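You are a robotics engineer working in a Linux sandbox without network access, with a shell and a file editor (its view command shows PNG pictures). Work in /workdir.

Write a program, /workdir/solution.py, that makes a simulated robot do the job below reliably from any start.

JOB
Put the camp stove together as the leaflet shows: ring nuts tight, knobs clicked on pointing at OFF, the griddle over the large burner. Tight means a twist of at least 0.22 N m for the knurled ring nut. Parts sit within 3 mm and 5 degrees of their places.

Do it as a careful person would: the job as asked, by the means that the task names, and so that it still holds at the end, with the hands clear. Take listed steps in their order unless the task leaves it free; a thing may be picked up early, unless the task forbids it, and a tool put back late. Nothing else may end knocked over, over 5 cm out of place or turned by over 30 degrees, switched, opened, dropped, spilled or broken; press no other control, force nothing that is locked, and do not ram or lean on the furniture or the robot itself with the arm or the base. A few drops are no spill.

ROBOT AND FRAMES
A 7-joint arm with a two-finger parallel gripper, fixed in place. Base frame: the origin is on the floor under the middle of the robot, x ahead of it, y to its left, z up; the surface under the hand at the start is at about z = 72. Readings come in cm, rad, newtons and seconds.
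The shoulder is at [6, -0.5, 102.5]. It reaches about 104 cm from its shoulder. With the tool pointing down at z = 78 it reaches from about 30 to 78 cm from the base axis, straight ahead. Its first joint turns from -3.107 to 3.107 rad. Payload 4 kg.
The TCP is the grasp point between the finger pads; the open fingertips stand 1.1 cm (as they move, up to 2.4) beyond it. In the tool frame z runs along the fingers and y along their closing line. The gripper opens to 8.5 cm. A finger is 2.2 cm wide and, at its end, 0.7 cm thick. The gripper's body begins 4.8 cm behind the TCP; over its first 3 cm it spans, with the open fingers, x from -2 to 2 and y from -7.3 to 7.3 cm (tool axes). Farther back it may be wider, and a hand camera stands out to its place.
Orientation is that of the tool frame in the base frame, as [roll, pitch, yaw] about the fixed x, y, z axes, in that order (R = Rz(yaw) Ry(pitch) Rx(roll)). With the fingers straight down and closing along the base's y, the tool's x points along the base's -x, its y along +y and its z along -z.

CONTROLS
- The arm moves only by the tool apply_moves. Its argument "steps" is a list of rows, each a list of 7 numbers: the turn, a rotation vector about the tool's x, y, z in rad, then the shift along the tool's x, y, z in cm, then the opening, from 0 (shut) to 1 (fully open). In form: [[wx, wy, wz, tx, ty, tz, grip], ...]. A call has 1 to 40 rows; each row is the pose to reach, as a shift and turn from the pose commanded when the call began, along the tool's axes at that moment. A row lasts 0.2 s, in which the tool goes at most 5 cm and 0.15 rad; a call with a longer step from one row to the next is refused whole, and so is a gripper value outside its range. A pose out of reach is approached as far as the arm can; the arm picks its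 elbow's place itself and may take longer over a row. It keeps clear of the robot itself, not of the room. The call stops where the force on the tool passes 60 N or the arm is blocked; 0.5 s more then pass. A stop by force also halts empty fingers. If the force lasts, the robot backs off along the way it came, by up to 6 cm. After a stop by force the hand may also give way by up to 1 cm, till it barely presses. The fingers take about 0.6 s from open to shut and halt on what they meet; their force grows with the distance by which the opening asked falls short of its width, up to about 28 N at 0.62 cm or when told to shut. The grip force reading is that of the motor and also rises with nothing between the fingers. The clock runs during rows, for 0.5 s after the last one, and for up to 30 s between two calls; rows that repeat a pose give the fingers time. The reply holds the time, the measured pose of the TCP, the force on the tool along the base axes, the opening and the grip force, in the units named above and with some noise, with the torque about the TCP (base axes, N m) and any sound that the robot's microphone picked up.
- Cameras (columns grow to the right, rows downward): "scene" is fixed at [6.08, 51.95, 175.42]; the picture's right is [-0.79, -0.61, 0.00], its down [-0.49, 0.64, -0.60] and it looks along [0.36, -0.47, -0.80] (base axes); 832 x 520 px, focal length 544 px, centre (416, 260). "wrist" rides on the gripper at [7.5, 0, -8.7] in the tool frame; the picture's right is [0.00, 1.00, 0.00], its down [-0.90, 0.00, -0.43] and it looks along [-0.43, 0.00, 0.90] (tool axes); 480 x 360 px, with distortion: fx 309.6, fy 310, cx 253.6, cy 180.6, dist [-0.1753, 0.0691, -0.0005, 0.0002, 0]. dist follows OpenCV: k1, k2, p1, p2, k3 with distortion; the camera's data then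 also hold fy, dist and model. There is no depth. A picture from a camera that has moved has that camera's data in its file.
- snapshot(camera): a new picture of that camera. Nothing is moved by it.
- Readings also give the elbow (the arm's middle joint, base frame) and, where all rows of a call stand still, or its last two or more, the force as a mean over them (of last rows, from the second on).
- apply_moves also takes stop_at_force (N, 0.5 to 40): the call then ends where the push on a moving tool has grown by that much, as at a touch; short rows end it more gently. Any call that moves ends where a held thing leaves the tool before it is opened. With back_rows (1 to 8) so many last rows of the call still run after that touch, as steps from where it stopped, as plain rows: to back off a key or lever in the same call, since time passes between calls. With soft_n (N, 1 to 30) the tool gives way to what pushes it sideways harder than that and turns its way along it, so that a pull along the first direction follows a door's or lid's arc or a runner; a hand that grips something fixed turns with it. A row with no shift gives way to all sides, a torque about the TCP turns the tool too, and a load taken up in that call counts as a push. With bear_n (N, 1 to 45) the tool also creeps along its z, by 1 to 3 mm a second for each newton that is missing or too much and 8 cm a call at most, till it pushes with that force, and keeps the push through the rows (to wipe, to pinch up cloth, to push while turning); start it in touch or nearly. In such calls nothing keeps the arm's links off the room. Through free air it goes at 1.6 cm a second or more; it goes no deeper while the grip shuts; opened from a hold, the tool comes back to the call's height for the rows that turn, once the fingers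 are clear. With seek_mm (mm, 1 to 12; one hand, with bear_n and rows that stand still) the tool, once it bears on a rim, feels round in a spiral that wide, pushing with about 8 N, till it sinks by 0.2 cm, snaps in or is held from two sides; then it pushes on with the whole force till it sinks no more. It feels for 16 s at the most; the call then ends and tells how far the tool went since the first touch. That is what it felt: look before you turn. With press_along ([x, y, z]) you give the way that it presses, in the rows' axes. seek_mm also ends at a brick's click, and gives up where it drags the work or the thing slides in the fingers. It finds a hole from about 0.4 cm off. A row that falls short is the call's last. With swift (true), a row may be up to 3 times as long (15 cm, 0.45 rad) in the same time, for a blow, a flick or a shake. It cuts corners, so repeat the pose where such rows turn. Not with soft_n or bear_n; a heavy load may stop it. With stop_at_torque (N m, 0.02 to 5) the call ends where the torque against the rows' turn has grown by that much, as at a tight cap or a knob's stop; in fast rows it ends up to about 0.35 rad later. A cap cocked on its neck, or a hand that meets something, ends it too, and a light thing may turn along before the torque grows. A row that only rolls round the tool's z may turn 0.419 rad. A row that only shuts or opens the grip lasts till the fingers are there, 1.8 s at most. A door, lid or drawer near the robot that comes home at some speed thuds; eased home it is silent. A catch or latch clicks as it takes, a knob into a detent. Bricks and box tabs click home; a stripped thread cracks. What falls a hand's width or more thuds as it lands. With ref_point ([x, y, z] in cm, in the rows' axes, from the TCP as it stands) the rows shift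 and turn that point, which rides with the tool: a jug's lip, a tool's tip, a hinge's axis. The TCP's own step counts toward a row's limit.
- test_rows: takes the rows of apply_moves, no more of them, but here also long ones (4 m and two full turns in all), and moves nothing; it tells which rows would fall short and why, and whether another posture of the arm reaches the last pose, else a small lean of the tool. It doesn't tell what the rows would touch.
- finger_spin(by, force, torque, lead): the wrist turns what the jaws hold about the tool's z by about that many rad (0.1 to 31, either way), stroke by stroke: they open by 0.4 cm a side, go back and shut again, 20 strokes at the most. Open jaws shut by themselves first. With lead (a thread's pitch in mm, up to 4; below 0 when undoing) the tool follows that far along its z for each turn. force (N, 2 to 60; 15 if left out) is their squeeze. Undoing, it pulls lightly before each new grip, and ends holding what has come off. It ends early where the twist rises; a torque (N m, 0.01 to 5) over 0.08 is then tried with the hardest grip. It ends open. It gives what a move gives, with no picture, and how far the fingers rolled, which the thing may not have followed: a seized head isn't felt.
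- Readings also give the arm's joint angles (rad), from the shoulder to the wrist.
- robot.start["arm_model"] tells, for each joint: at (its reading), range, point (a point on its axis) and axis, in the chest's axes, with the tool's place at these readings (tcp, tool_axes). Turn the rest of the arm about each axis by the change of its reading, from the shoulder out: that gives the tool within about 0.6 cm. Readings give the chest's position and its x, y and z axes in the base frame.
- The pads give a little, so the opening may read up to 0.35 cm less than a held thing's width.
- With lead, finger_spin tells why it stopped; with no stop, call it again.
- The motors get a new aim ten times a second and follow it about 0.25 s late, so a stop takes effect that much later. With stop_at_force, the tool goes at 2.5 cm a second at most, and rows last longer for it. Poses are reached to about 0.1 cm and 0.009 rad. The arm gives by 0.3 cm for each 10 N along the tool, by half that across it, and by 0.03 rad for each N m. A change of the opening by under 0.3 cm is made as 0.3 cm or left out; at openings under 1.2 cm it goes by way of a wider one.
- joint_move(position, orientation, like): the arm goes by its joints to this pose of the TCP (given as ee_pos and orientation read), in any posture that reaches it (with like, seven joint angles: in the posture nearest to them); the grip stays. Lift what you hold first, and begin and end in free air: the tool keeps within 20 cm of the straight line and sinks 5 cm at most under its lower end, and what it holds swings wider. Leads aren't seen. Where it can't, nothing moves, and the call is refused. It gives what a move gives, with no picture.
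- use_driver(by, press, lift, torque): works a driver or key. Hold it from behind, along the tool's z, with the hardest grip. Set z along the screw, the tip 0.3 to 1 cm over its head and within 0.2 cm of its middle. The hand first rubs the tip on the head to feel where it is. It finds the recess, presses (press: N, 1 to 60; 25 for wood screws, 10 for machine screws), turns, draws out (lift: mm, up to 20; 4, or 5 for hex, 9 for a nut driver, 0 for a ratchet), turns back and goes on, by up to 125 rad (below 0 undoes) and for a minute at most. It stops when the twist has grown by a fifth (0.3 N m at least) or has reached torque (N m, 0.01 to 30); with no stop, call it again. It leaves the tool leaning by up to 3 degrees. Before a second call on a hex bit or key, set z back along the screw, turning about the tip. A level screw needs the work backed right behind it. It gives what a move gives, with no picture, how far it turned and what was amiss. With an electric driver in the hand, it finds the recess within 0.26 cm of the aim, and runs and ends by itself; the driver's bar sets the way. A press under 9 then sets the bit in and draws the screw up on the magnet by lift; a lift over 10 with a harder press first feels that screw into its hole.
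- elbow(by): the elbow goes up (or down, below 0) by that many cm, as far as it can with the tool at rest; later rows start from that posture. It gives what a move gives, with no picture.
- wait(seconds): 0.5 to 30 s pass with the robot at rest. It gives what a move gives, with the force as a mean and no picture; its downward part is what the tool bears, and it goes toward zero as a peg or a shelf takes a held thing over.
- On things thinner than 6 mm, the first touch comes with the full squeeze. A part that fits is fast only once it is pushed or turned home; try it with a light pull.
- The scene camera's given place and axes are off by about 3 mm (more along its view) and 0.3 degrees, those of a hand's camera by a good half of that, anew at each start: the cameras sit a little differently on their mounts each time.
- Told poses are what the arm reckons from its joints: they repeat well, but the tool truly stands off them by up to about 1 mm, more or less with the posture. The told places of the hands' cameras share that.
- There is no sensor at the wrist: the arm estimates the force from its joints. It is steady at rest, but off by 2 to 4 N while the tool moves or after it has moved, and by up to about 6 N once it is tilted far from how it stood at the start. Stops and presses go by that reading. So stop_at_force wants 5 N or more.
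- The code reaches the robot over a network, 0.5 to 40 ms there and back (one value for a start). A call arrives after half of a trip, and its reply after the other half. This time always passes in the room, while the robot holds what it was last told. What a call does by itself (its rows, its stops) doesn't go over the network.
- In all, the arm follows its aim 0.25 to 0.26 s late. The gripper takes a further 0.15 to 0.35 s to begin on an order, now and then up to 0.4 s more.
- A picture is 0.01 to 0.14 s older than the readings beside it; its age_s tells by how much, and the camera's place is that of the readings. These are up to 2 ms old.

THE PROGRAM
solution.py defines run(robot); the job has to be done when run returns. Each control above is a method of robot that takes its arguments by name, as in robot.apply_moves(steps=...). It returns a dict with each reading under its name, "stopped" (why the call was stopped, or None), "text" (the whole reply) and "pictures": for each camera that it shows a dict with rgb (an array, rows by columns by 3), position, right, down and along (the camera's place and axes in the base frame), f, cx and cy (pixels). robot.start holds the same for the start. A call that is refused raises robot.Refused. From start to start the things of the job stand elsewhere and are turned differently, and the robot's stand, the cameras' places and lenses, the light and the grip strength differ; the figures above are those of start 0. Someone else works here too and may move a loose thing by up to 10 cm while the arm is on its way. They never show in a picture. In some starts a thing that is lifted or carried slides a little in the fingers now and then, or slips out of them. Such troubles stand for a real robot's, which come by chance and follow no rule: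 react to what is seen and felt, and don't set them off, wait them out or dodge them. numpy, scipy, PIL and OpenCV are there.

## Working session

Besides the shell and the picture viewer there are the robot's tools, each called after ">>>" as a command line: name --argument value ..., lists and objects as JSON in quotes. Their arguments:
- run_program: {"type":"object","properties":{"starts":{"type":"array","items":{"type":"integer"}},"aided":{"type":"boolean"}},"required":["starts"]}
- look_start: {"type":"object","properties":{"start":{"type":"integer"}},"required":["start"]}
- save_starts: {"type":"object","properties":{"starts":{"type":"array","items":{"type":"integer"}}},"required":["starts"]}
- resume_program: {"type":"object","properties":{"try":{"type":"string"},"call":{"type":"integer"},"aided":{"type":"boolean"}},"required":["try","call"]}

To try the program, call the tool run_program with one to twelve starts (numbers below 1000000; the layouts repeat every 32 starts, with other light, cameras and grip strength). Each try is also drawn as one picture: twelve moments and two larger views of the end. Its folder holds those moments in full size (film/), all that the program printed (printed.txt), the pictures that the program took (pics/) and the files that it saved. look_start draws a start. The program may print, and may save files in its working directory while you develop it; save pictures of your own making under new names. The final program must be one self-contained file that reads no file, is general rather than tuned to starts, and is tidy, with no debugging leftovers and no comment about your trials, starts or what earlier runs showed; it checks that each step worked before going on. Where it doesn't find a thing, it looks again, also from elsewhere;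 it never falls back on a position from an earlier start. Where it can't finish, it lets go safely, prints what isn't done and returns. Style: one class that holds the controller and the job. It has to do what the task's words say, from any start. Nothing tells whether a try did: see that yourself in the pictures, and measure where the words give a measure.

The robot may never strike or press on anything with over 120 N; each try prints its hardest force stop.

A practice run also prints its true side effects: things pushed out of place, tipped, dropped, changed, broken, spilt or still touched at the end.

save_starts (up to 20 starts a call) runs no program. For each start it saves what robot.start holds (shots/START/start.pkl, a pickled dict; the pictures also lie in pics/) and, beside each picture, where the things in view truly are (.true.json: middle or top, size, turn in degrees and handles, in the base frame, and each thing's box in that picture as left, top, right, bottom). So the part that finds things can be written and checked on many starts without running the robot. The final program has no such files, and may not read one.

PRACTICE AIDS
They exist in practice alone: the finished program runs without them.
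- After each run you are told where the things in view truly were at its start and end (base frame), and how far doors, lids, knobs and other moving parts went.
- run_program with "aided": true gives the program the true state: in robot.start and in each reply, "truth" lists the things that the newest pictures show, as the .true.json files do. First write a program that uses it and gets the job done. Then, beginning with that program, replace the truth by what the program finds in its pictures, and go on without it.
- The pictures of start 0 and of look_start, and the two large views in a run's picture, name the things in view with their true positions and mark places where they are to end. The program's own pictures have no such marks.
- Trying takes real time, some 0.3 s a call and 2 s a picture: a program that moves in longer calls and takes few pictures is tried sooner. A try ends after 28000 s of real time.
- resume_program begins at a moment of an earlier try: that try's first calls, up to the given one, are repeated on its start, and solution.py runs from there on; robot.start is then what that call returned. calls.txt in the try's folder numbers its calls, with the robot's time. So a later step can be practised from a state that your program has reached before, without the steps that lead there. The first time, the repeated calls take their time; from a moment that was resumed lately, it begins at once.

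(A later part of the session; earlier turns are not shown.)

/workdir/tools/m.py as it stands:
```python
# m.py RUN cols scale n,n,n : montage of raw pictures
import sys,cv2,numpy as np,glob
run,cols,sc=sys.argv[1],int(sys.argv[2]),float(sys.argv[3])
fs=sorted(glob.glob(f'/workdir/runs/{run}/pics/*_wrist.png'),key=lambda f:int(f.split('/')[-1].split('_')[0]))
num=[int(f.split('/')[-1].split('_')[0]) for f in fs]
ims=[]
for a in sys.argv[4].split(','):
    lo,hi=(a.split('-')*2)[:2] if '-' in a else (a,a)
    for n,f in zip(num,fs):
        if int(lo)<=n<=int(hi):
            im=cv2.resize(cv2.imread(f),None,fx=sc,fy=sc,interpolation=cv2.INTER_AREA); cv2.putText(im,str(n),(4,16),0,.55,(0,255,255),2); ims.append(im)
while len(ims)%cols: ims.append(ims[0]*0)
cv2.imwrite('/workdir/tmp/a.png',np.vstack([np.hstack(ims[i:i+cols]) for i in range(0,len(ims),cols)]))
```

```bash
cd /workdir && cat src/45_steps.py
```

```text
# ------------------------------------------------------------------ grasps and steps

ALL_YAWS = np.arange(24) * PI / 12
LOWEST_TIP = 0.17
NUT_TRAVEL = 0.9
BOWL_SLOPE = math.radians(21.5)
PITCHES = np.radians((0, -16, -8, 8, 15, 21, 26, 31, 36, 42))
# For the parts that are held across: the height to which the pads reach down, and the middle of the wall.
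WALLS = {'nut': (0.33, 0.55), 'cup': (1.4, 1.9), 'ring': (0.65, 1.05), 'top': (0.55, 0.85), 'knob': (0.7, 1.1)}


def grasp_of(pinch, depth, width, opening, yaw, pitch=0.0, lean=0.0, slide=0.0):
    """A grasp whose pads meet at a point of the part, their tips reaching by depth beyond it."""
    pose = shift(*pinch) @ tool_pose(yaw, pitch, lean) @ shift(slide, 0.0, depth - fingertip(width))
    return SimpleNamespace(pose=pose, held=inverse(pose), width=width, opening=opening, cost=2.5 * abs(pitch))


def tip_grasp(pinch, spare, width, opening, yaw, pitch):
    """A grasp whose fingertips end at a point of the part, their lower corners at most spare below it."""
    slide = max(1.1 - spare / (abs(math.sin(pitch)) + 1e-6), 0.0)
    return grasp_of(pinch, 0.0, width, opening, yaw, pitch, slide=math.copysign(slide, pitch))


def rim_grasps():
    """Pinches of a drip bowl's sloping wall; pads that lean otherwise than the wall tip the bowl into line."""
    grasps = []
    for yaw, side, pitch, excess in itertools.product(
            np.arange(48) * PI / 24, (-1, 1), np.radians((0, -6, 6, 12, 18, 24, 30)), (0.0, 0.11, -0.11, -0.2)):
        pinch = carry(turn(z=yaw), np.array([1.1 * math.sin(pitch), side * 4.04, 1.02 + abs(math.sin(pitch))]))
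        grasp = grasp_of(pinch, 0.5, 0.35, 1.3, yaw, pitch, -side * (BOWL_SLOPE + excess))
        grasp.held = grasp_of(pinch, 0.5, 0.35, 1.3, yaw, pitch, -side * BOWL_SLOPE).held
        grasp.cost += 4 * abs(pitch) + 15 * abs(excess)
        grasps.append(grasp)
    return grasps


def shield_grasps(kind):
    """Pinches of a shield's top edge; pads that lean tip the shield about its foot, into line."""
    opening, most = (3.0, 4) if kind is SHORT_SHIELD else (4.4, 8)
    grasps = []
    for yaw, lean in itertools.product((0, PI), np.radians(np.arange(-most, most + 1))):
        grasp = grasp_of((0.0, 0.0, 8.7), 0.9, 0.22, opening, yaw)
        grasp.pose = shift(z=1.0) @ turn(x=lean) @ shift(z=-1.0) @ grasp.pose
        grasp.cost = 30 * abs(lean)
        grasps.append(grasp)
    return grasps


def prong_grasps():
    """Pinches of a pan support's prong: across its head, or by its flat sides, between which it sags."""
    grasps = []
    for yaw, pitch in itertools.product(ALL_YAWS[::6], np.radians(np.arange(-8, 57, 4))):
        pinch = carry(turn(z=yaw), np.array([-4.13, 0.0, 5.9]))
        grasps += [tip_grasp(pinch, 0.1, 2.05, 3.4, yaw + side, pitch) for side in (-PI / 2, PI / 2)]
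        for skew in np.radians((0, -10, 10, -20, 20)):
            grasp = grasp_of(pinch - 0.4 * UP, 0.0, 0.45, 3.4, yaw + skew, pitch)
            grasp.held = grasp_of(pinch - 0.4 * UP, 0.0, 0.45, 3.4, yaw, pitch).held
            grasp.cost += 2.0 + 5 * abs(skew)
            grasps.append(grasp)
    return grasps


def ear_grasps():
    """Pinches of the griddle's ears."""
    return [grasp_of((x, 0.0, 1.25 + 1.1 * abs(math.sin(pitch))), 0.0, 0.4, 2.0, yaw, pitch)
            for x in (-5.18, 5.18) for yaw in (-PI / 2, PI / 2) for pitch in PITCHES]


def wall_grasps(kind, tilt):
    """Grasps across the round wall of a small part in any posture; one on its side also offers its faces."""
    low, middle = WALLS[kind.family]
    width, opening = 2.92 if kind is KNOB else 2 * kind.radius, 2 * kind.radius + 1.4
    if 0.7 < tilt < PI - 0.7:
        by_faces = [grasp_of((0.0, 0.0, kind.height / 2), 0.7, kind.height, opening, yaw, 0.0, lean)
                    for yaw in ALL_YAWS for lean in (-PI / 2, PI / 2)]
        for grasp in by_faces:
            grasp.cost = 12.0
        return by_faces + [grasp_of((0.0, 0.0, middle), 0.7, width, opening, yaw, pitch)
                           for yaw in ALL_YAWS for pitch in np.radians(np.arange(-120, 121, 8))]
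    frame, pitches = np.eye(4), PITCHES
    if tilt > PI / 2:
        frame, pitches, low = shift(z=kind.height) @ turn(x=PI), np.radians(np.arange(-48, 81, 4)), 0.33
    grasps = []
    for yaw, pitch in itertools.product(ALL_YAWS, pitches):
        grasp = tip_grasp((0.0, 0.0, low), low - LOWEST_TIP, width, opening, yaw, pitch)
        grasp.pose = frame @ grasp.pose
        grasp.held, grasp.cost = inverse(grasp.pose), 2.5 * (PI - tilt_of(grasp.pose))
        grasps.append(grasp)
    return grasps


def grasps_for(part):
    """All the ways to hold a part, as tool poses in its frame."""
    if part.kind.family in WALLS:
        return wall_grasps(part.kind, tilt_of(part.pose))
    if part.kind.family == 'shield':
        return shield_grasps(part.kind)
    return {'bowl': rim_grasps, 'support': prong_grasps, 'griddle': ear_grasps}[part.kind.family]()


def step_of(kind, at, height, hover, guide=None, yaws=ALL_YAWS, force=6.0, slack=0.3, play=0.0):
    """One part's place on the stove.

    It is lowered from hover cm above that place till it presses with the force, and has gone in
    if that is within slack; guide is the outline, about the deck under it, of what it goes onto.
    Where that stands off its own place, the part is set nearer to the right place by the play.
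    """
    return SimpleNamespace(kind=kind, seat=shift(*at, height), hover=hover, yaws=yaws, force=force, slack=slack,
                           play=play, guide=None if guide is None else placed(shift(z=-height), guide))


def leaflet_steps():
    post, washer = circle(0.6, 2.9), circle(0.7, 0.3)
    burners = list(zip(POSTS, CUPS, RINGS, TOPS))
    crosswise, slotted = [-PI / 2, PI / 2], {'force': 12.0, 'slack': SLOT_DEPTH - 0.5}
    return [
        *(step_of(BOWL, at, 0.0, 3.6, post) for at in POSTS),
        *(step_of(NUT, at, 0.3, 3.3, post, slack=NUT_TRAVEL + 0.3) for at in POSTS),
        *(step_of(cup, at, 1.55, 2.2, post) for at, cup, _, _ in burners),
        *(step_of(ring, at, 3.45, 1.6, placed(shift(z=1.55), cup.rounds), play=0.07) for at, cup, ring, _ in burners),
        *(step_of(top, at, 4.38, 1.6, placed(shift(z=3.45), ring.rounds), play=0.07) for at, _, ring, top in burners),
        *(step_of(SUPPORT, at, 0.0, 3.0, BOWL.rounds, ALL_YAWS[3::6]) for at in POSTS),
        *(step_of(KNOB, at, 0.3, 2.0, washer, [PI / 2], slack=0.85) for at in SPINDLES),
        step_of(GRIDDLE, POSTS[0], 5.9, 1.8, None, crosswise),
        *(step_of(SHORT_SHIELD, (x, 1.9), 0.0, 2.7, None, crosswise, **slotted) for x in (-14.0, 14.0)),
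        step_of(LONG_SHIELD, (0.0, 8.7), 0.0, 2.7, None, [0.0, PI], **slotted)]
```

```bash
cd /workdir && cat src/50_job.py
```

```text
# ------------------------------------------------------------------ the job

STOVE_MARKS = np.vstack([STOVE_POSTS, STOVE_WASHERS, STOVE_ARROWS])
STOVE_OUTLINE = np.vstack([STOVE_BODY, STOVE_MARKS])
STOVE_SHELL = np.vstack([STOVE_BODY, STOVE_ARROWS])
MOUNT_SPREAD = (0.2, 0.2, 0.35, 0.006, 0.006, 0.006)
SEARCH_OFFSETS = (0, 0), (0, 0), (0.18, 0), (-0.18, 0), (0, 0.15), (0, -0.15), (0.4, 0), (-0.4, 0)
STRAY_VIEWS = (0.0, 0.0), (0.45, -1.6), (0.35, PI), (0.45, 1.6)
ATTEMPTS = 12
CLEAR_Z = TABLE_Z + 28.0
MOST_SAG = 0.35
NUT_TORQUE, NUT_LEAD = 0.33, 1.5


def straightened(pose):
    """A leaning shield's pose, set upright about its middle."""
    return standing(*carry(pose, 5 * UP)[:2], pose[2, 3], yaw_of(pose))


def shows_an_end(views, outline, pose):
    """Whether a view shows an upright end of a shield; its top edge alone looks like a rail of the rack."""
    ends = [outline[(outline[:, 5] > 0.5) & (side * outline[:, 0] > 0)] for side in (-1, 1)]
    return any(fit([view], end, pose, (0,) * 6, 1.5).match > 0.3 for view in views for end in ends)


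def settled(sightings):
    """One part for each place that has sightings: of the kind that they favour, the surest first."""
    parts, left = [], sorted(sightings, key=lambda part: -part.weight)
    while left:
        here = [part for part in left if overlap(part, left[0])]
        left = [part for part in left if not overlap(part, left[0])]
        votes = [sum(other.weight for other in here if other.kind is part.kind) for part in here]
        parts.append((max(votes), here[int(np.argmax(votes))]))
    return [part for _, part in sorted(parts, key=lambda entry: -entry[0])]


def in_place(step, seat, pose):
    """Whether a part at a pose is as it should be on its seat; a shield may lean in its channel."""
    if step.kind.family == 'shield':
        return np.all(np.abs((inverse(pose) @ seat)[:2, 3]) < (0.24, 0.8))
    change = inverse(seat) @ pose
    twist = np.abs(wrap(yaw_of(change) - np.array(step.yaws))).min() if step.kind.symmetry else 0.0
    return np.linalg.norm(change[:3, 3]) < 0.25 and max(tilt_of(change), twist) < 0.075


class StoveAssembler:
    """Drives the arm, keeps track of what stands where, and works through the leaflet."""

    def __init__(self, robot):
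        self.robot = robot
        self.mount = np.eye(4)
        self.stove = self.table = self.table_colour = self.rack = self.leaflet = None
        self.sightings, self.hints, self.fitted, self.failed = [], [], [], []
        self.shields = [SimpleNamespace(kind=kind, slot=slot, pose=None) for kind, slot in RACK_SLOTS]
        self.held = self.lost = self.stray = None
        self.read(robot.start)
        self.aim, self.opening = self.tool, FULL_OPENING

    # -------------------------------------------------------------- the arm

    def read(self, reply):
        self.tool = shift(*reply['ee_pos'])
        self.tool[:3, :3] = Rotation.from_euler('xyz', reply['orientation']).as_matrix()
        self.width, self.joints = reply['width'], reply['joint angles']
        return reply

    def send(self, poses, **options):
        """Moves through the poses, one row each, and keeps track of the pose that is commanded."""
        for first in range(0, len(poses), 40):
            batch = np.array(poses[first:first + 40])
            moves = inverse(self.aim) @ batch
            rows = np.c_[Rotation.from_matrix(moves[:, :3, :3]).as_rotvec(), moves[:, :3, 3],
                         np.full(len(moves), min(self.opening / FULL_OPENING, 1.0))]
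            reply = self.read(self.robot.apply_moves(steps=rows.tolist(), **options))
            miss = inverse(batch[-1]) @ self.tool
            miss = np.r_[miss[:3, 3], rotvec_of(miss)]
            on_track = not reply['stopped'] and np.all(np.abs(miss) < (0.25, 0.25, 0.25, 0.03, 0.03, 0.03))
            self.aim = batch[-1] @ nudge(0.15 * miss) if on_track else self.tool
            if reply['stopped']:
                if 'stop_at_force' not in options or 'as much as was asked' not in reply['stopped']:
                    raise RuntimeError(f"a move was stopped: {reply['stopped']}")
                break
        return reply

    def move(self, goal, stride=3.0):
        """Goes straight to a pose; an arm that stays short of it gets its elbow raised."""
        for attempt in range(4):
            if attempt == 2:
                self.raise_elbow()
            self.send(paced(straight(self.aim, goal), stride))
            if alike(self.tool, goal, 0.25, 0.03):
                return
        raise RuntimeError('the arm fell short of a pose')

    def raise_elbow(self):
        """The elbow drifts aside in wide turns of the hand, and the arm then reaches less."""
        self.read(self.robot.elbow(by=20.0))

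    def set_jaws(self, opening):
        self.opening = opening
        self.send([self.aim])

    def spheres(self):
        """The hand and what it holds."""
        hand = np.vstack([hand_spheres(self.width), hand_spheres(max(self.opening, 0.0))])
        return hand if self.held is None else np.vstack([hand, part_spheres(self.held.kind, self.held.pose)])

    def travel(self, goal, floor=0.0):
        """Goes up, round the arm's axis at the lowest height that is clear, and down to a pose."""
        twisted = self.joints[5] < -0.4 or self.joints[3] > 2.5 or max(abs(self.joints[2]), abs(self.joints[4])) > 2.0
        if twisted and self.held is None:
            self.unwind()
        start, end = to_polar(self.aim), to_polar(goal)
        start[3] = self.joints[6] + wrap(start[3] - self.joints[6])
        spheres, solids = self.spheres(), self.solids()
        wanted = min(1.5, clearance(goal, spheres, solids) - 0.1)
        routes = []
        for z in np.arange(max(min(start[2], end[2]), floor), max(116.0, start[2], end[2], floor) + 1, 1.5):
            over_start, over_end = start.copy(), end.copy()
            over_start[2], over_end[2] = max(z, start[2]), max(z, end[2])
            room = clearance(swing(over_start, over_end)(np.linspace(0, 1, 70)), spheres, solids).min()
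            routes.append((room, [start, over_start, over_end, end]))
            if room >= wanted:
                break
        corners = max(routes, key=lambda route: route[0])[1]
        poses = [pose for a, b in zip(corners, corners[1:]) if np.abs(a - b).max() > 1e-3
                 for pose in paced(swing(a, b), 4.5 if self.held is None else 2.0)]
        if poses:
            self.send(poses)
        if abs(self.joints[2]) > 0.7:
            self.raise_elbow()
        if not alike(self.tool, goal, 0.25, 0.03):
            self.move(goal)

    def press_down(self, goal, force, beyond=0.5):
        """Lowers the tool onto a pose till it presses with a force; returns how far above it that was."""
        height = self.aim[2, 3] - goal[2, 3]
        levels = np.r_[np.arange(height - 0.3, 1.0, -0.3), np.arange(min(height - 0.15, 0.9), -beyond, -0.15), -beyond]
        reply = self.send(lifted(goal, levels), stop_at_force=force)
        return self.tool[2, 3] - goal[2, 3], reply

    # -------------------------------------------------------------- looking

    def look(self):
        """A picture from the hand's camera, with the fingers masked out."""
        view = make_view(self.robot.snapshot(camera='wrist')['pictures']['wrist'], self.mount)
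        for hull in finger_hulls(self.width):
            blank_out(view, carry(self.tool, hull))
        return view

    def look_at(self, target, distance, slant, roll, floor=0.0):
        """A picture of a point, or as near to that view as the hand has room; roll 0 looks from beyond it."""
        azimuth = azimuth_of(target)
        options = np.array(list(itertools.product((0, 5, 10, 20), (0, 0.15, 0.3, 0.5, 0.75, -0.25), wrap(ALL_YAWS))))
        poses = np.array([standing(*target, azimuth) @ turn(y=-inward) @ camera_pose(distance + more, slant, roll, spin)
                          for more, inward, spin in options])
        cramped = np.maximum(30 - np.linalg.norm(poses[:, :2, 3] - SHOULDER[:2], axis=1), 0)
        costs = np.abs(options) @ (0.12, 5.0, 0.3) + (PI - tilt_of(poses)) ** 2 + 0.03 * cramped ** 2
        spheres, solids = self.spheres(), self.solids()
        usable = (reach_margin(poses) >= 0) & (lowest(poses, spheres) > TABLE_Z + 2)
        for index in np.argsort(costs):
            if usable[index] and clearance(poses[index], spheres, solids) > 2:
                self.travel(poses[index], floor)
                return self.look()
        raise RuntimeError('there is no room to look from')

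    def views_round(self, pose):
        return [self.look_at(pose[:3, 3] + 3 * UP, 36.0, 0.35, roll) for roll in (-1.9, PI, 1.9)]

    def sweep(self, radius, roll, azimuths):
        """Pictures of the table from high up, round the arm."""
        if abs(azimuths[0] - azimuth_of(self.tool[:3, 3])) > abs(azimuths[-1] - azimuth_of(self.tool[:3, 3])):
            azimuths = azimuths[::-1]
        views = []
        for azimuth in azimuths:
            self.travel(shift(*around_arm(radius, azimuth, TABLE_Z)) @ camera_pose(50.0, 0.0, azimuth + roll), 110.0)
            views.append(self.look())
        return views

    def near_sweep(self):
        return self.sweep(52.0, PI / 2, np.radians(np.arange(-84, 85, 24)))

    def far_sweep(self, offset=0.0):
        azimuths = [a for a in np.radians(np.arange(-120, 121, 24)) + offset
                    if inside(self.table, around_arm(70.0, a, TABLE_Z)) > -4]
        return self.sweep(70.0, 0.0, azimuths)

    def unwind(self):
        """Rises with the fingers coming upright, and takes up the arm's plain posture with the elbow on top."""
        radius, azimuth, _, roll, _, _ = start = to_polar(self.aim)
        try:
            self.send(paced(swing(start, np.array([radius, azimuth, 114.0, roll, 0.0, 0.0])), 3.0))
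        except RuntimeError:
            if self.tool[2, 3] < CLEAR_Z:
                raise
        azimuth = float(np.clip(azimuth_of(self.tool[:3, 3]), -1.4, 1.4))
        goal = shift(*around_arm(42.0, azimuth, 116.0)) @ tool_pose(azimuth, 0.4)
        with contextlib.suppress(self.robot.Refused):
            self.read(self.robot.joint_move(
                position=goal[:3, 3].tolist(), like=[azimuth, 0.0, 0.0, 1.4, 0.0, 1.3, 0.0],
                orientation=Rotation.from_matrix(goal[:3, :3]).as_euler('xyz').tolist()))
            self.aim = self.tool

    def survey(self):
        """Finds the table, the stove, the rack, the leaflet and the loose parts."""
        self.unwind()
        views = self.near_sweep()
        self.find_stove(views)
        self.table, _ = find_table(make_mosaic(views), self.stove)
        views += self.far_sweep()
        self.table, self.table_colour = find_table(make_mosaic(views), self.stove)
        self.find_rack(views)
        self.find_leaflet(views)
        self.calibrate()
        for view in views:
            view.pose = view.told @ self.mount
            self.note_parts(view)

    def find_stove(self, views):
        """Finds the green stove, and with it the parts that are on it."""
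        mosaic, before = make_mosaic(views), self.stove
        guess = find_patch(mosaic, mosaic.green, (15, 10)) @ shift(z=DECK_Z - TABLE_Z)
        outline = STOVE_SHELL if self.fitted else STOVE_OUTLINE
        self.stove = lock_on(facing_views(views, guess), outline, both_ways(guess, before), (2, 2), 0.12).pose
        for part in self.fitted:
            part.pose = self.stove @ inverse(before) @ part.pose

    def find_rack(self, views):
        """Finds the brown rack and the shields in it; the gap between the short ones tells its front."""
        mosaic = make_mosaic(views)
        free = (box_distance(mosaic.grid, self.stove, (15, 10)) > 1.5) & (inside(self.table, mosaic.grid) > 1)
        guess = find_patch(mosaic, np.clip(-greener(mosaic, self.table_colour), -0.05, 0.4) * free, (14, 4))
        views = facing_views(views, guess)
        shields = np.vstack([placed(part.slot, part.kind.outline) for part in self.shields])
        self.rack = lock_on(views, np.vstack([RACK_BLOCK, shields]), both_ways(guess, self.rack), (1.4, 1.5), 0.14).pose
        if self.rack_is_full():
            self.rack = max(both_ways(self.rack), key=lambda way: agreement(
                views, shields[np.abs(shields[:, 0]) < 3], poses_around(way, (0, 0.6, 0.1), (1, 0.6, 0.1)), 1.0).max())
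        for part in self.shields:
            part.pose = self.rack @ part.slot

    def rack_is_full(self):
        return len(self.shields) == len(RACK_SLOTS) and self.lost is None

    def find_leaflet(self, views):
        """Finds the leaflet, which stands facing the arm."""
        mosaic = make_mosaic(views)
        free = (box_distance(mosaic.grid, self.stove, (15, 10)) > 1.5) & (inside(self.table, mosaic.grid) > -12)
        free &= np.linalg.norm((mosaic.grid - SHOULDER)[..., :2], axis=2) > 30
        guess = find_patch(mosaic, np.clip(greener(mosaic, self.table_colour), 0, 0.15) * free, (21, 7))
        guess = max(both_ways(guess), key=lambda pose: pose[:2, 1] @ (pose[:2, 3] - SHOULDER[:2])) @ shift(y=-6)
        scene = make_view(self.robot.snapshot(camera='scene')['pictures']['scene'], np.eye(4))
        views = [*facing_views(views, guess, 4), scene]
        for guesses in ([guess], poses_around(guess, (0, 10, 10), (1, 10, 10), (5, 0.45, 0.45))):
            found = lock_on(views, LEAFLET, guesses, (6, 7), 0.25)
            if found.match > 0.45:
                break
        self.leaflet = found.pose

    def calibrate(self):
        """Measures the stove's pose and the camera's true mount together, in views from all round."""
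        middle, (large, small) = self.stove[:3, 3], (carry(self.stove, np.array([*at, 2.9])) for at in POSTS)
        views = [self.look_at(*aim, floor=92.0) for aim in (
            (middle, 32, 0.0, 0.0), (middle, 26, 0.3, -1.9), (large, 18, 0.45, -1.0), (middle, 23, 0.0, 0.5),
            (small, 18, 0.45, 1.2), (middle, 26, 0.3, 1.9))]
        self.stove = lock_on(views[:2], STOVE_OUTLINE, both_ways(self.stove), (1, 1), 0.04).pose
        for outline, reach in ((STOVE_OUTLINE, 6.0), (STOVE_MARKS, 4.0), (STOVE_MARKS, 2.0)):
            found = fit(views, outline, self.stove, (1, 1, 0.002, 0, 0, 0.1), reach, MOUNT_SPREAD)
            self.stove, self.mount = found.pose, self.mount @ found.mount
            for view in views:
                view.pose = view.told @ self.mount
        if found.match < 0.4:
            raise RuntimeError('the stove was not found')

    # -------------------------------------------------------------- what stands where

    def unhidden(self, view):
        """A view with the leaflet and the loose shields masked out."""
        view = copy_of(view)
        blank_out(view, carry(self.leaflet @ LEAFLET_BOARD, box_points(-22, 22, -1, 31, -1, 0, 12)))
        for shield in self.shields:
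            blank_out(view, carry(shield.pose, box_points(-shield.kind.radius, shield.kind.radius, 0, 0, 0, 10, 6)))
        return view
< truncated lines 284-517 >
...line, guesses)[0], (0.3, 0.3, 0.02, 0.01, 0.01, 0.1), 5.0)
        if found.match > 0.3 and found.seen > 0.15:
            held.pose = inverse(self.tool) @ found.pose
        held.seen = self.fit_held(view, held.pose)
        self.move(lifted(self.aim, [2.0])[0], 1.0)

    def holding(self):
        return self.held is not None and self.width > max(0.5 * self.held.width, self.held.width - 0.4)

    def fit_held(self, view, pose, search=False):
        """Fits the held part, which can slide and turn between the pads; the pose is in the tool frame."""
        pads = shift(z=fingertip(self.width) - 0.6)
        outline, guess = placed(inverse(pads) @ pose, self.held.outline), self.tool @ pads
        if search:
            spans = (0, 0.9, 0.1), (1, 0.12, 0.12), (2, 0.9, 0.15), (4, 0.2, 0.05)
            guess = ranked([view], outline, poses_around(guess, *spans))[0]
        found = fit([view], outline, guess, (0.2, 0.08, 0.2, 0.03, 0.05, 0.01))
        found.pose = inverse(self.tool) @ found.pose @ inverse(pads) @ pose
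        return found

    def find_held(self, view, pose):
        """The better of two fits of the held part: from a pose, and from a search round it."""
        return max((self.fit_held(view, pose, search) for search in (False, True)), key=lambda found: found.match)

    def check_hold(self, view):
        """Makes sure that the part is still held, and measures it anew if it has slid."""
        held = self.held
        if not self.holding():
            raise RuntimeError(f'the {held.kind.name} has slipped out')
        if held.kind.family == 'shield':
            return
        seen = held.seen
        found = self.find_held(view, seen.pose)
        before, now = (project(view, carry(self.tool @ pose, held.outline[:, :3]))
                       for pose in (seen.pose, found.pose))
        trusted = found.match > max(0.35, 0.6 * seen.match) and found.seen > 0.15
        if trusted and np.linalg.norm(now - before, axis=1).mean() > 2.5:
            held.pose, held.seen = found.pose @ inverse(seen.pose) @ held.pose, found
        if tilt_of(inverse(held.grasp.held) @ held.pose) > MOST_SAG:
            raise RuntimeError(f'the {held.kind.name} has turned in the fingers')
        if held.kind is KNOB:
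            found = fit_pointer(view, self.tool @ held.pose)
            if found.match > 0.6:
                held.pose = held.pose @ turn(z=yaw_of(inverse(self.tool @ held.pose) @ found.pose))

    def let_go(self):
        """Opens the fingers round the held part, and returns the pose in which it is left."""
        pose, opening, self.held = self.tool @ self.held.pose, self.held.grasp.opening, None
        self.set_jaws(opening)
        return pose

    def set_down(self):
        """Puts a shield back, and another part on a free patch of the table, as upright as the hand can get it."""
        held = self.held
        shield = held.kind.family == 'shield'
        goal = held.part.pose @ inverse(held.pose) if shield else self.plan_rest()
        self.travel(lifted(goal, [3.5])[0])
        for aside in (0.0, 0.25, -0.25, 0.5, -0.5, 0.0) if shield else (0.0,):
            self.move(lifted(goal @ shift(y=aside), [3.5])[0])
            if self.press_down(goal @ shift(y=aside), 6.0, 0.2)[0] < SLOT_DEPTH - 0.3:
                break
        self.lost = self.let_go()[:3, 3]
        self.move(backed(self.aim, [6.0])[0], 2.0)

    def plan_rest(self):
        """The tool pose for set_down; a part that is held by its faces stays on its side."""
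        held, solids = self.held, self.solids()
        upright = inverse(held.pose)
        axis = np.cross(upright[:3, 2], -UP)
        axis /= np.linalg.norm(axis) + 1e-9
        tilts, yaws = (grid.ravel() for grid in np.meshgrid(np.radians(np.arange(0, 91, 5)), ALL_YAWS))
        poses = np.array([turn(z=yaw) @ turn(*axis * tilt) @ upright for tilt, yaw in zip(tilts, yaws)])
        touch = lowest(poses, part_spheres(held.kind, held.pose))
        drops = np.maximum(touch + 0.15 - lowest(poses, hand_spheres(held.grasp.opening)), 0)
        poses[:, 2, 3] += drops - touch
        spots = [shift(*around_arm(radius, azimuth, TABLE_Z))
                 for radius in np.arange(44, 73, 4) for azimuth in np.arange(-1.3, 1.31, 0.08)]
        probe = np.array([[0.0, 0.0, 1.0, held.kind.radius + 3.0 * (tilt_of(upright) < 2.3)]])
        spots = [spot for spot in spots if inside(self.table, spot[:3, 3]) > 10 and clearance(spot, probe, solids) > 3]
        best, least = None, np.inf
        for rank, spot in enumerate(sorted(spots, key=lambda spot: apart(spot, self.tool))[::2]):
            costs = pose_costs(spot @ poses, held.grasp.opening, near(solids, spot), TABLE_Z)
            costs += 6 * np.abs(tilts - PI / 2 * abs(upright[2, 1])) + drops + 0.03 * apart(spot, self.tool)
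            if costs.min() < least:
                best, least = spot @ poses[costs.argmin()], costs.min()
            if least < 1.5 + rank / 2:
                break
        if best is None:
            raise RuntimeError(f'there is no room to put the {held.kind.name} down')
        return best

    # -------------------------------------------------------------- fitting

    def follow_stove(self, step, view):
        """The seat of a step as a view shows it."""
        kind = self.held.kind
        view = copy_of(view)
        if kind is not SUPPORT and kind.family != 'shield':
            shape = np.vstack([circle(kind.radius, z)[:, :3] for z in (0, kind.height)])
            blank_out(view, carry(self.tool @ self.held.pose, shape))
        if fit([view], STOVE_SHELL, self.stove, (0.1, 0.1, 0.02, 0, 0, 0.005)).match < 0.22:
            self.find_stove(self.views_round(self.stove))
            raise RuntimeError('the stove is not where it was')
        seat = self.stove @ step.seat
        if step.guide is not None:
            found = fit([view], step.guide, seat, (0.1, 0.1, 0, 0, 0, 0), 4.0)
            if found.match > 0.5 and found.seen > 0.5:
                inward = (seat - found.pose)[:3, 3]
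                return shift(*inward * min(1.0, step.play / (np.linalg.norm(inward) + 1e-9))) @ found.pose
        return seat

    def put_on(self, step):
        """Carries the held part over its place and lowers it home."""
        kind, grasp, part = step.kind, self.held.grasp, self.held.part
        seat = self.stove @ step.seat
        poses, costs = self.placings(step, seat, self.held.pose, grasp.opening)
        if np.isinf(costs.min()):
            raise RuntimeError(f'the {kind.name} cannot be put on as it is held')
        spin = turn(z=step.yaws[np.argmin(costs + 0.05 * np.abs(roll_of(poses) - roll_of(self.tool)))])
        goal = seat @ spin @ inverse(self.held.pose)
        aside = goal[:3, 0] * (1, 1, 0) * (0.0 if step.guide is None or kind is SUPPORT else -0.9 * kind.radius)
        self.travel(lifted(shift(*aside) @ goal, [8.0])[0])
        view = self.look()
        self.check_hold(view)
        seat = self.follow_stove(step, view) @ spin
        self.lower(step, seat)
        if kind is KNOB:
            self.press_down(shift(z=(seat - self.aim @ self.held.pose)[2, 3]) @ self.aim, 20.0, -0.15)
        pose = self.let_go()
        self.lost = pose[:3, 3]
        if kind is NUT:
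            self.tighten(seat, NUT_TRAVEL)
        elif kind is KNOB:
            self.point_knob(seat, pose, grasp)
            self.click_on(seat)
        self.move(backed(self.aim, [6.0])[0], 2.0)
        if kind is not NUT and not self.sits_at(step, seat, part):
            raise RuntimeError(f'the {kind.name} is not in its place')
        part.pose = seat

    def lower(self, step, seat):
        """Lowers the held part till it rests on its seat; where it catches, tries again close by."""
        for offset in SEARCH_OFFSETS:
            for _ in range(3):
                hover = lifted(seat @ shift(*offset) @ inverse(self.held.pose), [step.hover])[0]
                self.move(hover)
                self.check_hold(self.look())
                goal = seat @ shift(*offset) @ inverse(self.held.pose)
                if alike(lifted(goal, [step.hover])[0], hover, 0.1, 0.03):
                    break
            self.move(lifted(goal, [step.hover])[0])
            if self.press_down(goal, step.force)[0] < step.slack:
                return
            self.move(lifted(self.aim, [0.5])[0], 1.0)
        raise RuntimeError(f'the {step.kind.name} does not go home')

    def point_knob(self, seat, pose, grasp):
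        """Turns a knob that was let go at a pose till it points as it should; each release may turn it a little."""
        for _ in range(3):
            found = fit_pointer(self.look(), pose)
            error = wrap(yaw_of(seat) - yaw_of(found.pose))
            if found.match < 0.5 or abs(error) < 0.025:
                return
            self.set_jaws(grasp.width - 0.8)
            self.move(pose @ turn(z=error) @ inverse(pose) @ self.aim)
            self.set_jaws(grasp.opening)

    def click_on(self, seat):
        """Presses a knob that sits on its spindle till it clicks, with the lowest edge of the shut fingertips."""
        self.move(lifted(self.aim, [3.0])[0], 1.0)
        self.set_jaws(0.0)
        edge = np.array([1.1 * np.clip(-10 * self.aim[2, 0], -1, 1), 0.0, fingertip(0.0)])
        goal = shift(*carry(seat, KNOB.height * UP) - carry(self.aim, edge)) @ self.aim
        for force in (28.0, 36.0):
            self.move(lifted(goal, [0.8])[0], 1.0)
            if 'snap' in str(self.press_down(goal, force, force / 15)[1].get('heard')):
                return
        raise RuntimeError('the knob does not click on')

    def spin(self, **options):
        """Turns the nut with the fingers; returns how far that takes it down, and whether it came tight."""
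        reply = self.read(self.robot.finger_spin(lead=math.copysign(NUT_LEAD, options['by']), **options))
        self.aim = self.tool
        if self.width < 2 * NUT.radius + 0.5:
            self.set_jaws(self.opening)
        return abs(reply['fingers rolled']) * NUT_LEAD / (20 * PI), 'torque asked' in (reply['stopped'] or '')

    def tighten(self, seat, height):
        """Runs a nut down its post from a height till it is tight.

        Each turn starts with the wrist at one end of its best half turn. A nut that should be down
        is first eased, since the twist is felt only as it rises; one that jams on the way is undone.
        """
        self.opening, tight = 2 * NUT.radius + 1.4, False
        for _ in range(8):
            upright = tool_pose(azimuth_of(seat[:3, 3]) + math.copysign(PI / 2, self.joints[6]))
            level = max(height, 0.0) + WALLS['nut'][0] + fingertip(2 * NUT.radius)
            self.travel(shift(*seat[:3, 3]) @ shift(z=level) @ upright)
            if height < 0.05:
                self.spin(by=-1.5, force=40.0)
            way, tight = self.spin(by=11.0, force=20.0, torque=NUT_TORQUE)
            height -= way
            if tight:
                break
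        if tight and height > 0.3:
            self.spin(by=-min((NUT_TRAVEL - height) / NUT_LEAD * 20 * PI + 3.0, 31.0), force=30.0)
        if not tight or height > 0.3:
            raise RuntimeError('the ring nut does not come tight')

    def sits_at(self, step, seat, part):
        """Looks whether the part that was let go sits in its place."""
        if step.kind.family == 'shield':
            return self.measure_shield(part, seat) and in_place(step, seat, part.pose)
        views = []
        for roll in (None, -1.3, 1.3):
            views.append(self.look() if roll is None else self.look_at(seat[:3, 3], 20.0, 0.4, roll))
            if step.kind is KNOB:
                found, least = fit_pointer(views[-1], seat), 0.5
            else:
                found, least = fit(views, step.kind.outline, seat, (0.15, 0.15, 0.1, 0.02, 0.02, 0.1), 5.0), 0.35
            if found.match > least and alike(found.pose, seat, 0.27, 0.08):
                return True
        return False

    # -------------------------------------------------------------- the whole job

    def recover(self):
        """Gets the hand empty and clear after a mishap."""
        if self.holding():
            self.send(lifted(self.aim, np.arange(1, 7) * 0.5))
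            self.set_down()
            return
        if self.held is not None:
            self.lost, self.held = (self.tool @ self.held.pose)[:3, 3], None
        elif self.opening < self.width:
            self.set_jaws(self.width + 1.4)
        if self.tool[2, 3] < CLEAR_Z:
            try:
                self.move(backed(self.aim, [4.0])[0], 2.0)
            except RuntimeError:
                self.unwind()

    def work_on(self, step, part):
        """Does what a part needs next, and tells whether it is fitted then; a fallen one is first stood up."""
        seat = self.stove @ step.seat
        if step.kind is NUT and apart(part.pose, seat) < 0.5 and tilt_of(part.pose) < 0.2:
            self.lost = seat[:3, 3]
            self.tighten(seat, min(part.pose[2, 3] - seat[2, 3], NUT_TRAVEL))
            self.move(backed(self.aim, [6.0])[0], 2.0)
        elif step.kind is KNOB or not in_place(step, seat, part.pose):
            if part is self.stray:
                self.pick(part)
                self.set_down()
                return False
            self.pick(part, step)
            self.put_on(step)
        return True

    def fit_part(self, step):
        """Tries a step till its part is in place."""
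        self.failed, self.lost, trouble = [], None, None
        for _ in range(ATTEMPTS):
            try:
                if trouble is not None:
                    self.recover()
                    trouble = None
                part = self.find_shield(step) if step.kind.family == 'shield' else self.find(step.kind)
                if part is None:
                    trouble = f'no {step.kind.name} was found'
                    break
                if self.work_on(step, part):
                    self.forget(part)
                    self.shields = [other for other in self.shields if other is not part]
                    self.fitted.append(part)
                    return
            except (RuntimeError, self.robot.Refused) as error:
                trouble = error
        raise RuntimeError(trouble or f'the {step.kind.name} does not stay upright')

    def run(self):
        steps = leaflet_steps()
        try:
            self.survey()
            while steps:
                self.fit_part(steps[0])
                steps.pop(0)
        except (RuntimeError, self.robot.Refused) as trouble:
            print(f'Stopped, because {trouble}. Not fitted:', ', '.join(step.kind.name for step in steps))
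            with contextlib.suppress(RuntimeError, self.robot.Refused):
                self.recover()
        with contextlib.suppress(RuntimeError, self.robot.Refused):
            self.move(lifted(self.aim, [max(0.0, 108.0 - self.aim[2, 3])])[0])


def run(robot):
    StoveAssembler(robot).run()
```

```bash
cd /workdir && ls runs/051_start220 && head -30 runs/051_start220/calls.txt && for s in 217 218 219 220 221 222 223 224 225 226 227 228; do echo $s $(wc -l < runs/051_start$s/calls.txt) $(grep -ci -E "left|slip|thud" runs/051_start$s/calls.txt); done
```

```text
calls.txt
film
film.png
pics
printed.txt
solution.py
1 1.9 s apply_moves
2 10.6 s joint_move
3 14.5 s apply_moves
4 14.5 s snapshot
5 16.5 s apply_moves
6 16.5 s snapshot
7 18.4 s apply_moves
8 18.4 s snapshot
9 20.4 s apply_moves
10 20.4 s snapshot
11 22.3 s apply_moves
12 22.3 s snapshot
13 24.2 s apply_moves
14 24.2 s snapshot
15 26.3 s apply_moves
16 26.4 s snapshot
17 28.3 s apply_moves
18 28.3 s snapshot
19 34.3 s apply_moves
20 34.3 s snapshot
21 36.8 s apply_moves
22 36.8 s snapshot
23 39.1 s apply_moves
24 40.2 s elbow
25 40.2 s snapshot
26 42.5 s apply_moves
27 42.5 s snapshot
28 44.9 s apply_moves
29 46.6 s elbow
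30 46.6 s snapshot
217 548 0
218 448 0
219 466 0
220 505 0
221 423 0
222 435 0
223 436 0
224 434 0
225 506 0
226 430 0
227 468 0
228 427 0
```

```bash
cd /workdir && sed -n 283,520p src/50_job.py
```

```text
        return view

    def note_parts(self, view):
        """Notes the loose parts that a view shows, and returns those that stand upright."""
        view = self.unhidden(view)
        blank_out(view, carry(self.stove, box_points(-15, 15, -10, 10, -5, 0, 8)))
        found = [part for part in spot_parts(view, self.table_colour) if inside(self.table, part.pose[:3, 3]) > -2
                 and box_distance(part.pose[:3, 3], self.stove, (15, 10)) > 1
                 and box_distance(part.pose[:3, 3], self.rack, (14, 3.5)) > 1]
        upright = [part for part in found if part.upright]
        self.sightings += upright
        self.hints += [part for part in found if not part.upright]
        return upright

    def forget(self, part):
        self.sightings = [other for other in self.sightings if not overlap(part, other)]

    def loose_parts(self):
        return settled(self.sightings)

    def solids(self, without=(), body=True):
        """Everything that the hand has to keep clear of, but for some parts and maybe the stove's body."""
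        if self.leaflet is None:
            return []
        solids = [box(self.rack, 14.1, 3.6, 0.0, 2.8), *deck_solids(self.stove),
                  box(self.leaflet @ LEAFLET_BOARD @ shift(y=15.2), 21.3, 15.7, -1.0, 0.3),
                  *(tube(self.stove @ shift(*at), 1.0, 2.9) for at in POSTS)]
        if body:
            solids += [box(self.stove, 15.0, 10.0, -5.0, 0.0), box(self.stove @ shift(9.0, 10.6), 4.0, 0.6, -4.0, -1.0)]
        for part in self.loose_parts() + self.shields + self.fitted:
            if not any(part is other for other in (*without, self.held and self.held.part)):
                solids += solids_of(part.kind, part.pose)
        return solids

    def floor_under(self, pose):
        """The height of the deck or the table, whichever lies under a pose."""
        return DECK_Z if box_distance(pose[:3, 3], self.stove, (15, 10)) < 0 and pose[2, 3] > DECK_Z - 1 else TABLE_Z

    # -------------------------------------------------------------- planning

    def placings(self, step, seat, held, opening):
        """The tool poses that put a held part at its seat, with their costs."""
        below = [part for part in self.fitted if apart(part.pose, seat) < 1 and step.kind is not SUPPORT]
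        poses = np.array([seat @ turn(z=yaw) @ inverse(held) for yaw in step.yaws])
        solids = [solid for solid in self.solids(below, body=False) if apart(solid.pose, seat) > 0.5]
        margin = reach_margin(shift(z=step.hover + 0.5) @ poses)
        cramped = np.where(margin < 0, np.inf, 0.06 * np.maximum(5 - margin, 0) ** 2)
        return poses, pose_costs(poses, opening, near(solids, seat), DECK_Z - 0.25) + cramped

    def plan(self, part, step=None):
        """The grasp that suits both where the part stands and, with a step, where it goes."""
        grasps, floor = grasps_for(part), self.floor_under(part.pose)
        poses = part.pose @ np.array([grasp.pose for grasp in grasps])
        solids = [solid for solid in near(self.solids([part], body=floor < DECK_Z), part.pose)
                  if part.kind is SUPPORT or floor < DECK_Z or apart(solid.pose, part.pose) > 0.6]
        costs = pose_costs(poses, grasps[0].opening, solids, floor)
        costs += [grasp.cost for grasp in grasps] + 0.1 * np.abs(roll_of(poses) - roll_of(self.tool))
        for failed in self.failed:
            costs += [3.0 * alike(pose, failed, 1.5, 0.35) for pose in poses]
        best, least = None, np.inf
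        for index in np.argsort(costs):
            if costs[index] + 0.05 >= least:
                break
            grasp, cost = grasps[index], costs[index]
            if step is not None:
                cost += self.placings(step, self.stove @ step.seat, grasp.held, grasp.opening)[1].min()
            if cost < least:
                best, least = grasp, cost
        if best is None:
            raise RuntimeError(f'there is no way to take the {part.kind.name}')
        return best

    # -------------------------------------------------------------- finding

    def find(self, kind):
        """A loose part of a kind; looks where one was lost, and over the whole table if none is known."""
        place, self.lost, self.stray, self.hints = self.lost, None, None, []
        stray = None if place is None else self.find_stray(kind, place)
        if stray is not None:
            return stray
        for search in (self.far_sweep, self.near_sweep, lambda: self.far_sweep(0.2), list):
            parts = [part for part in self.loose_parts() if part.kind is kind]
            if parts:
                return min(parts[:2], key=lambda part: any(apart(part.pose, pose) < 8 for pose in self.failed))
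            for view in search():
                self.note_parts(view)
        hints = [hint for hint in self.hints
                 if hint.kind is kind and not any(overlap(hint, part) for part in self.loose_parts())]
        places = [*(hint.pose for hint in settled(hints)[:4]), self.stove, self.rack]
        return next(filter(None, (self.find_stray(kind, pose[:3, 3]) for pose in places)), None)

    def find_stray(self, kind, place):
        """Looks for a part that may have fallen near a place, from afar and from close by; both must agree."""
        self.opening, others = FULL_OPENING, self.loose_parts() + self.fitted
        place, rounds = np.r_[place[:2], TABLE_Z + 2], []
        for distance, least in ((30.0, 0.25), (20.0, 0.3 if kind.radius < 3 else 0.42)):
            views = [self.unhidden(self.look_at(place, distance, *angles, floor=88.0)) for angles in STRAY_VIEWS]
            fits = hunt(views, kind, place, self.table_colour, self.stove, others)
            rounds.append([found for found in fits if found.match > least])
            if not rounds[-1]:
                return None
            place = max(fits, key=lambda found: found.match).place
        pairs = [(far, close) for far, close in itertools.product(*rounds) if math.dist(far.place, close.place) < 1.5]
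        if not pairs:
            return None
        _, found = max(pairs, key=lambda pair: pair[0].match + pair[1].match)
        pose, floor = found.pose, self.floor_under(found.pose)
        if kind is NUT and tilt_of(pose) > PI / 2:
            pose = pose @ shift(z=kind.height) @ turn(x=PI)
        level = tilt_of(pose) * kind.radius < 0.25 and abs(pose[2, 3] - floor) < 0.3
        if level:
            pose = standing(*found.place[:2], floor)
        if kind.symmetry and tilt_of(pose) < 0.7:
            pose = ranked(views, kind.marks, poses_around(pose, (5, PI / kind.symmetry, 0.02)))[0]
        part = SimpleNamespace(kind=kind, pose=pose, weight=10.0)
        if level and not any(overlap(part, other) for other in others):
            self.sightings.append(part)
        else:
            self.stray = part
        return part

    def find_shield(self, step):
        """The next shield: in its channel if it was left there, else in the rack, found anew in case of doubt."""
        shield, seat = self.shields[0], self.stove @ step.seat @ turn(z=step.yaws[0])
        if self.lost is not None and apart(shift(*self.lost), seat) < 3 and self.measure_shield(shield, seat):
            return shield
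        doubtful = self.rack_is_full() or self.lost is not None or self.failed
        if not doubtful and self.measure_shield(shield, shield.pose):
            return shield
        self.opening = FULL_OPENING
        self.find_rack(self.views_round(self.rack))
        return shield if self.measure_shield(shield, shield.pose) else None

    def measure_shield(self, shield, guess):
        """Measures a shield that stands near a pose, in two views in which its ends show; tells if it is there."""
        shield.pose, middle, outline = guess, carry(guess, 6 * UP), shield.kind.outline
        facing = min((wrap(yaw_of(guess) + side - azimuth_of(middle)) for side in (-PI / 2, PI / 2)), key=abs)
        facing += PI if abs(facing) < 1.0 and apart(guess, shift(*SHOULDER)) > 40 else 0.0
        shield.views = [self.look_at(middle, 20 + shield.kind.radius, 0.45, facing + side) for side in (-0.5, 0.5)]
        pose = ranked(shield.views, outline, poses_around(guess, (0, 2.0, 0.1), (1, 1.0, 0.1)))[0]
        found = fit(shield.views, outline, pose, (1, 0.3, 0.05, 0.02, 0, 0.01))
        there = found.match > 0.35 and shows_an_end(shield.views, outline, found.pose)
        if there:
            shield.pose = straightened(found.pose)
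        return there

    def confirm(self, part, view, wide=False):
        """Takes a part's pose from a close view, or forgets the part if it is not there.

        A wide view also shows what stands round the part.
        """
        if part is self.stray:
            return
        sightings = self.note_parts(view) if wide else []
        if part.kind.family == 'shield':
            found = fit([*part.views, view], part.kind.outline, part.pose, (0.1, 0.3, 0.02, 0.02, 0, 0.01), 4.0)
            if found.match < 0.3:
                raise RuntimeError(f'the {part.kind.name} is not where it was')
            part.pose = straightened(found.pose)
            return
        found = refine_part([view], part.kind, part.pose)
        if found.seen < 0.3:
            return
        rivals = [other for other in sightings if overlap(other, part) and other.kind is not part.kind
                  and other.match > found.match + 0.1]
        self.forget(part)
        if found.match < 0.3 or rivals:
            self.sightings += [other for other in sightings if overlap(other, part)]
            raise RuntimeError(f'the {part.kind.name} is not where it was')
        if part.kind is KNOB and found.match + fit_pointer(view, found.pose).match < 1.15:
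            self.lost = found.pose[:3, 3]
            raise RuntimeError('the knob does not stand upright')
        if part.kind.symmetry:
            period = 2 * PI / part.kind.symmetry
            found.pose = found.pose @ turn(z=period * round((yaw_of(part.pose) - yaw_of(found.pose)) / period))
        part.pose, part.weight = found.pose, 10.0
        self.sightings.append(part)

    # -------------------------------------------------------------- holding

    def approach(self, part, step):
        """Brings the open hand before a part, looking at it again on the way; returns the grasp."""
        try:
            grasp = self.plan(part, step)
        except RuntimeError:
            self.confirm(part, self.look_at(part.pose[:3, 3], 25.0, 0.0, 0.0))
            grasp = self.plan(part, step)
        for _ in range(3):
            self.opening = grasp.opening
            self.travel(backed(part.pose @ grasp.pose, [9.0])[0])
            self.confirm(part, self.look(), wide=True)
            grasp = self.plan(part, step)
            if alike(backed(part.pose @ grasp.pose, [9.0])[0], self.tool, 2.0, 0.3):
                break
        self.move(backed(part.pose @ grasp.pose, [2.4])[0])
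        self.confirm(part, self.look())
        return grasp

    def pick(self, part, step=None):
        """Takes a part up, with a grasp that suits its step if there is one."""
        self.failed.append(part.pose)
        self.lost = part.pose[:3, 3] if part is self.stray else self.lost
        grasp = self.approach(part, step)
        goal = self.failed[-1] = part.pose @ grasp.pose
        self.move(backed(goal, [2.1])[0])
        if part is not self.stray:
            self.forget(part)
        self.lost = part.pose[:3, 3]
        self.send(backed(goal, (1.7, 1.3, 0.9, 0.6, 0.35, 0.15, 0.0, 0.0)), stop_at_force=8.0)
        if not alike(self.tool, goal, 0.25, 0.04):
            raise RuntimeError(f'the fingers met something on their way to the {part.kind.name}')
        self.set_jaws(max(grasp.width - 0.8, 0.0))
        if not max(0.08, grasp.width - 0.4) < self.width < grasp.width + 0.35:
            raise RuntimeError(f'the fingers did not close on the {part.kind.name}')
        self.failed.pop()
        self.held = SimpleNamespace(kind=part.kind, pose=grasp.held, grasp=grasp, width=self.width, part=part)
        if part.kind.family == 'shield':
            self.send(backed(self.aim, np.arange(1, 9) * 0.4))
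        else:
            self.lift()

    def lift(self):
        """Takes the held part off its support and measures how it sits between the pads."""
        held, stray = self.held, self.held.part is self.stray
        outline = held.outline = held.kind.body if stray or held.kind is GRIDDLE else held.kind.outline
        if stray or held.kind is GRIDDLE or tilt_of(held.grasp.pose @ held.grasp.held) > 0.05:
            self.move(lifted(self.aim, [3.0])[0], 1.0)
            held.seen = self.find_held(self.look(), held.pose)
            if held.seen.match > 0.4:
                held.pose = held.seen.pose
            held.seen.pose = held.pose
            return
        view = self.look()
        guesses = [held.part.pose, *(self.tool @ turn(z=a) @ held.pose for a in np.linspace(-0.1, 0.1, 11))]
        found = fit([view], outline, ranked([view], outline, guesses)[0], (0.3, 0.3, 0.02, 0.01, 0.01, 0.1), 5.0)
        if found.match > 0.3 and found.seen > 0.15:
            held.pose = inverse(self.tool) @ found.pose
        held.seen = self.fit_held(view, held.pose)
```

```bash
cd /workdir && ls runs/051_start217/pics | wc -l && ls runs/051_start217/pics | tr '\n' ' ' | cut -c1-3000; cat runs/051_start217/pics/$(ls runs/051_start217/pics | grep json | sed -n 40p)
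```

```text
354
000_scene.json 000_scene.png 000_wrist.json 000_wrist.png 005_wrist.json 005_wrist.png 008_wrist.json 008_wrist.png 010_wrist.json 010_wrist.png 012_wrist.json 012_wrist.png 015_wrist.json 015_wrist.png 017_wrist.json 017_wrist.png 019_wrist.json 019_wrist.png 022_wrist.json 022_wrist.png 026_wrist.json 026_wrist.png 028_wrist.json 028_wrist.png 031_wrist.json 031_wrist.png 033_wrist.json 033_wrist.png 035_wrist.json 035_wrist.png 036_scene.json 036_scene.png 038_wrist.json 038_wrist.png 041_wrist.json 041_wrist.png 043_wrist.json 043_wrist.png 046_wrist.json 046_wrist.png 048_wrist.json 048_wrist.png 052_wrist.json 052_wrist.png 055_wrist.json 055_wrist.png 057_wrist.json 057_wrist.png 062_wrist.json 062_wrist.png 066_wrist.json 066_wrist.png 068_wrist.json 068_wrist.png 074_wrist.json 074_wrist.png 077_wrist.json 077_wrist.png 079_wrist.json 079_wrist.png 084_wrist.json 084_wrist.png 087_wrist.json 087_wrist.png 090_wrist.json 090_wrist.png 096_wrist.json 096_wrist.png 099_wrist.json 099_wrist.png 101_wrist.json 101_wrist.png 106_wrist.json 106_wrist.png 110_wrist.json 110_wrist.png 112_wrist.json 112_wrist.png 130_wrist.json 130_wrist.png 132_wrist.json 132_wrist.png 136_wrist.json 136_wrist.png 139_wrist.json 139_wrist.png 141_wrist.json 141_wrist.png 160_wrist.json 160_wrist.png 162_wrist.json 162_wrist.png 166_wrist.json 166_wrist.png 169_wrist.json 169_wrist.png 171_wrist.json 171_wrist.png 176_wrist.json 176_wrist.png 178_wrist.json 178_wrist.png 181_wrist.json 181_wrist.png 185_wrist.json 185_wrist.png 188_wrist.json 188_wrist.png 190_wrist.json 190_wrist.png 195_wrist.json 195_wrist.png 197_wrist.json 197_wrist.png 199_wrist.json 199_wrist.png 203_wrist.json 203_wrist.png 207_wrist.json 207_wrist.png 209_wrist.json 209_wrist.png 214_wrist.json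 214_wrist.png 216_wrist.json 216_wrist.png 218_wrist.json 218_wrist.png 222_wrist.json 222_wrist.png 227_wrist.json 227_wrist.png 229_wrist.json 229_wrist.png 233_wrist.json 233_wrist.png 235_wrist.json 235_wrist.png 237_wrist.json 237_wrist.png 240_wrist.json 240_wrist.png 242_wrist.json 242_wrist.png 244_wrist.json 244_wrist.png 246_wrist.json 246_wrist.png 249_wrist.json 249_wrist.png 253_wrist.json 253_wrist.png 256_wrist.json 256_wrist.png 258_wrist.json 258_wrist.png 263_wrist.json 263_wrist.png 265_wrist.json 265_wrist.png 267_wrist.json 267_wrist.png 271_wrist.json 271_wrist.png 274_wrist.json 274_wrist.png 276_wrist.json 276_wrist.png 282_wrist.json 282_wrist.png 284_wrist.json 284_wrist.png 286_wrist.json 286_wrist.png 290_wrist.json 290_wrist.png 295_wrist.json 295_wrist.png 297_wrist.json 297_wrist.png 299_wrist.json 299_wrist.png 301_wrist.json 301_wrist.png 304_wrist.json 304_wrist.png 306_wrist.json 306_wrist.png 308_wrist.json 308_wrist.png 310_wrist.json 310_wrist.png 312_wrist.json 312_wrist.png 314_wrist.json 314_wrist.png 318_wrist.json 318_wrist.png 321_wrist.json 321_wrist.png 323_wrist.json 323_wrist.png 329_wrist.json 329_wrist.png 331_wrist.json 331_wrist.png 333_wrist.jso
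{"position": [49.43, 14.71, 92.44], "right": [0.0016, -1.0, -0.0043], "down": [-0.9038, -0.0033, 0.428], "along": [-0.428, 0.0032, -0.9037], "f": 309.6, "cx": 253.6, "cy": 180.6, "fy": 310.0, "dist": [-0.1753, 0.0691, -0.0005, 0.0002, 0], "model": "radial", "age_s": 0.096}
```

```bash
cd /workdir && python3 tools/m.py 051_start217 12 0.3 50-560 && cp tmp/a.png tmp/a217.png && python3 tools/m.py 051_start220 12 0.3 50-560 && cp tmp/a.png tmp/a220.png && python3 tools/m.py 051_start225 12 0.3 50-560 && cp tmp/a.png tmp/a225.png
```

```text
(no output)
```

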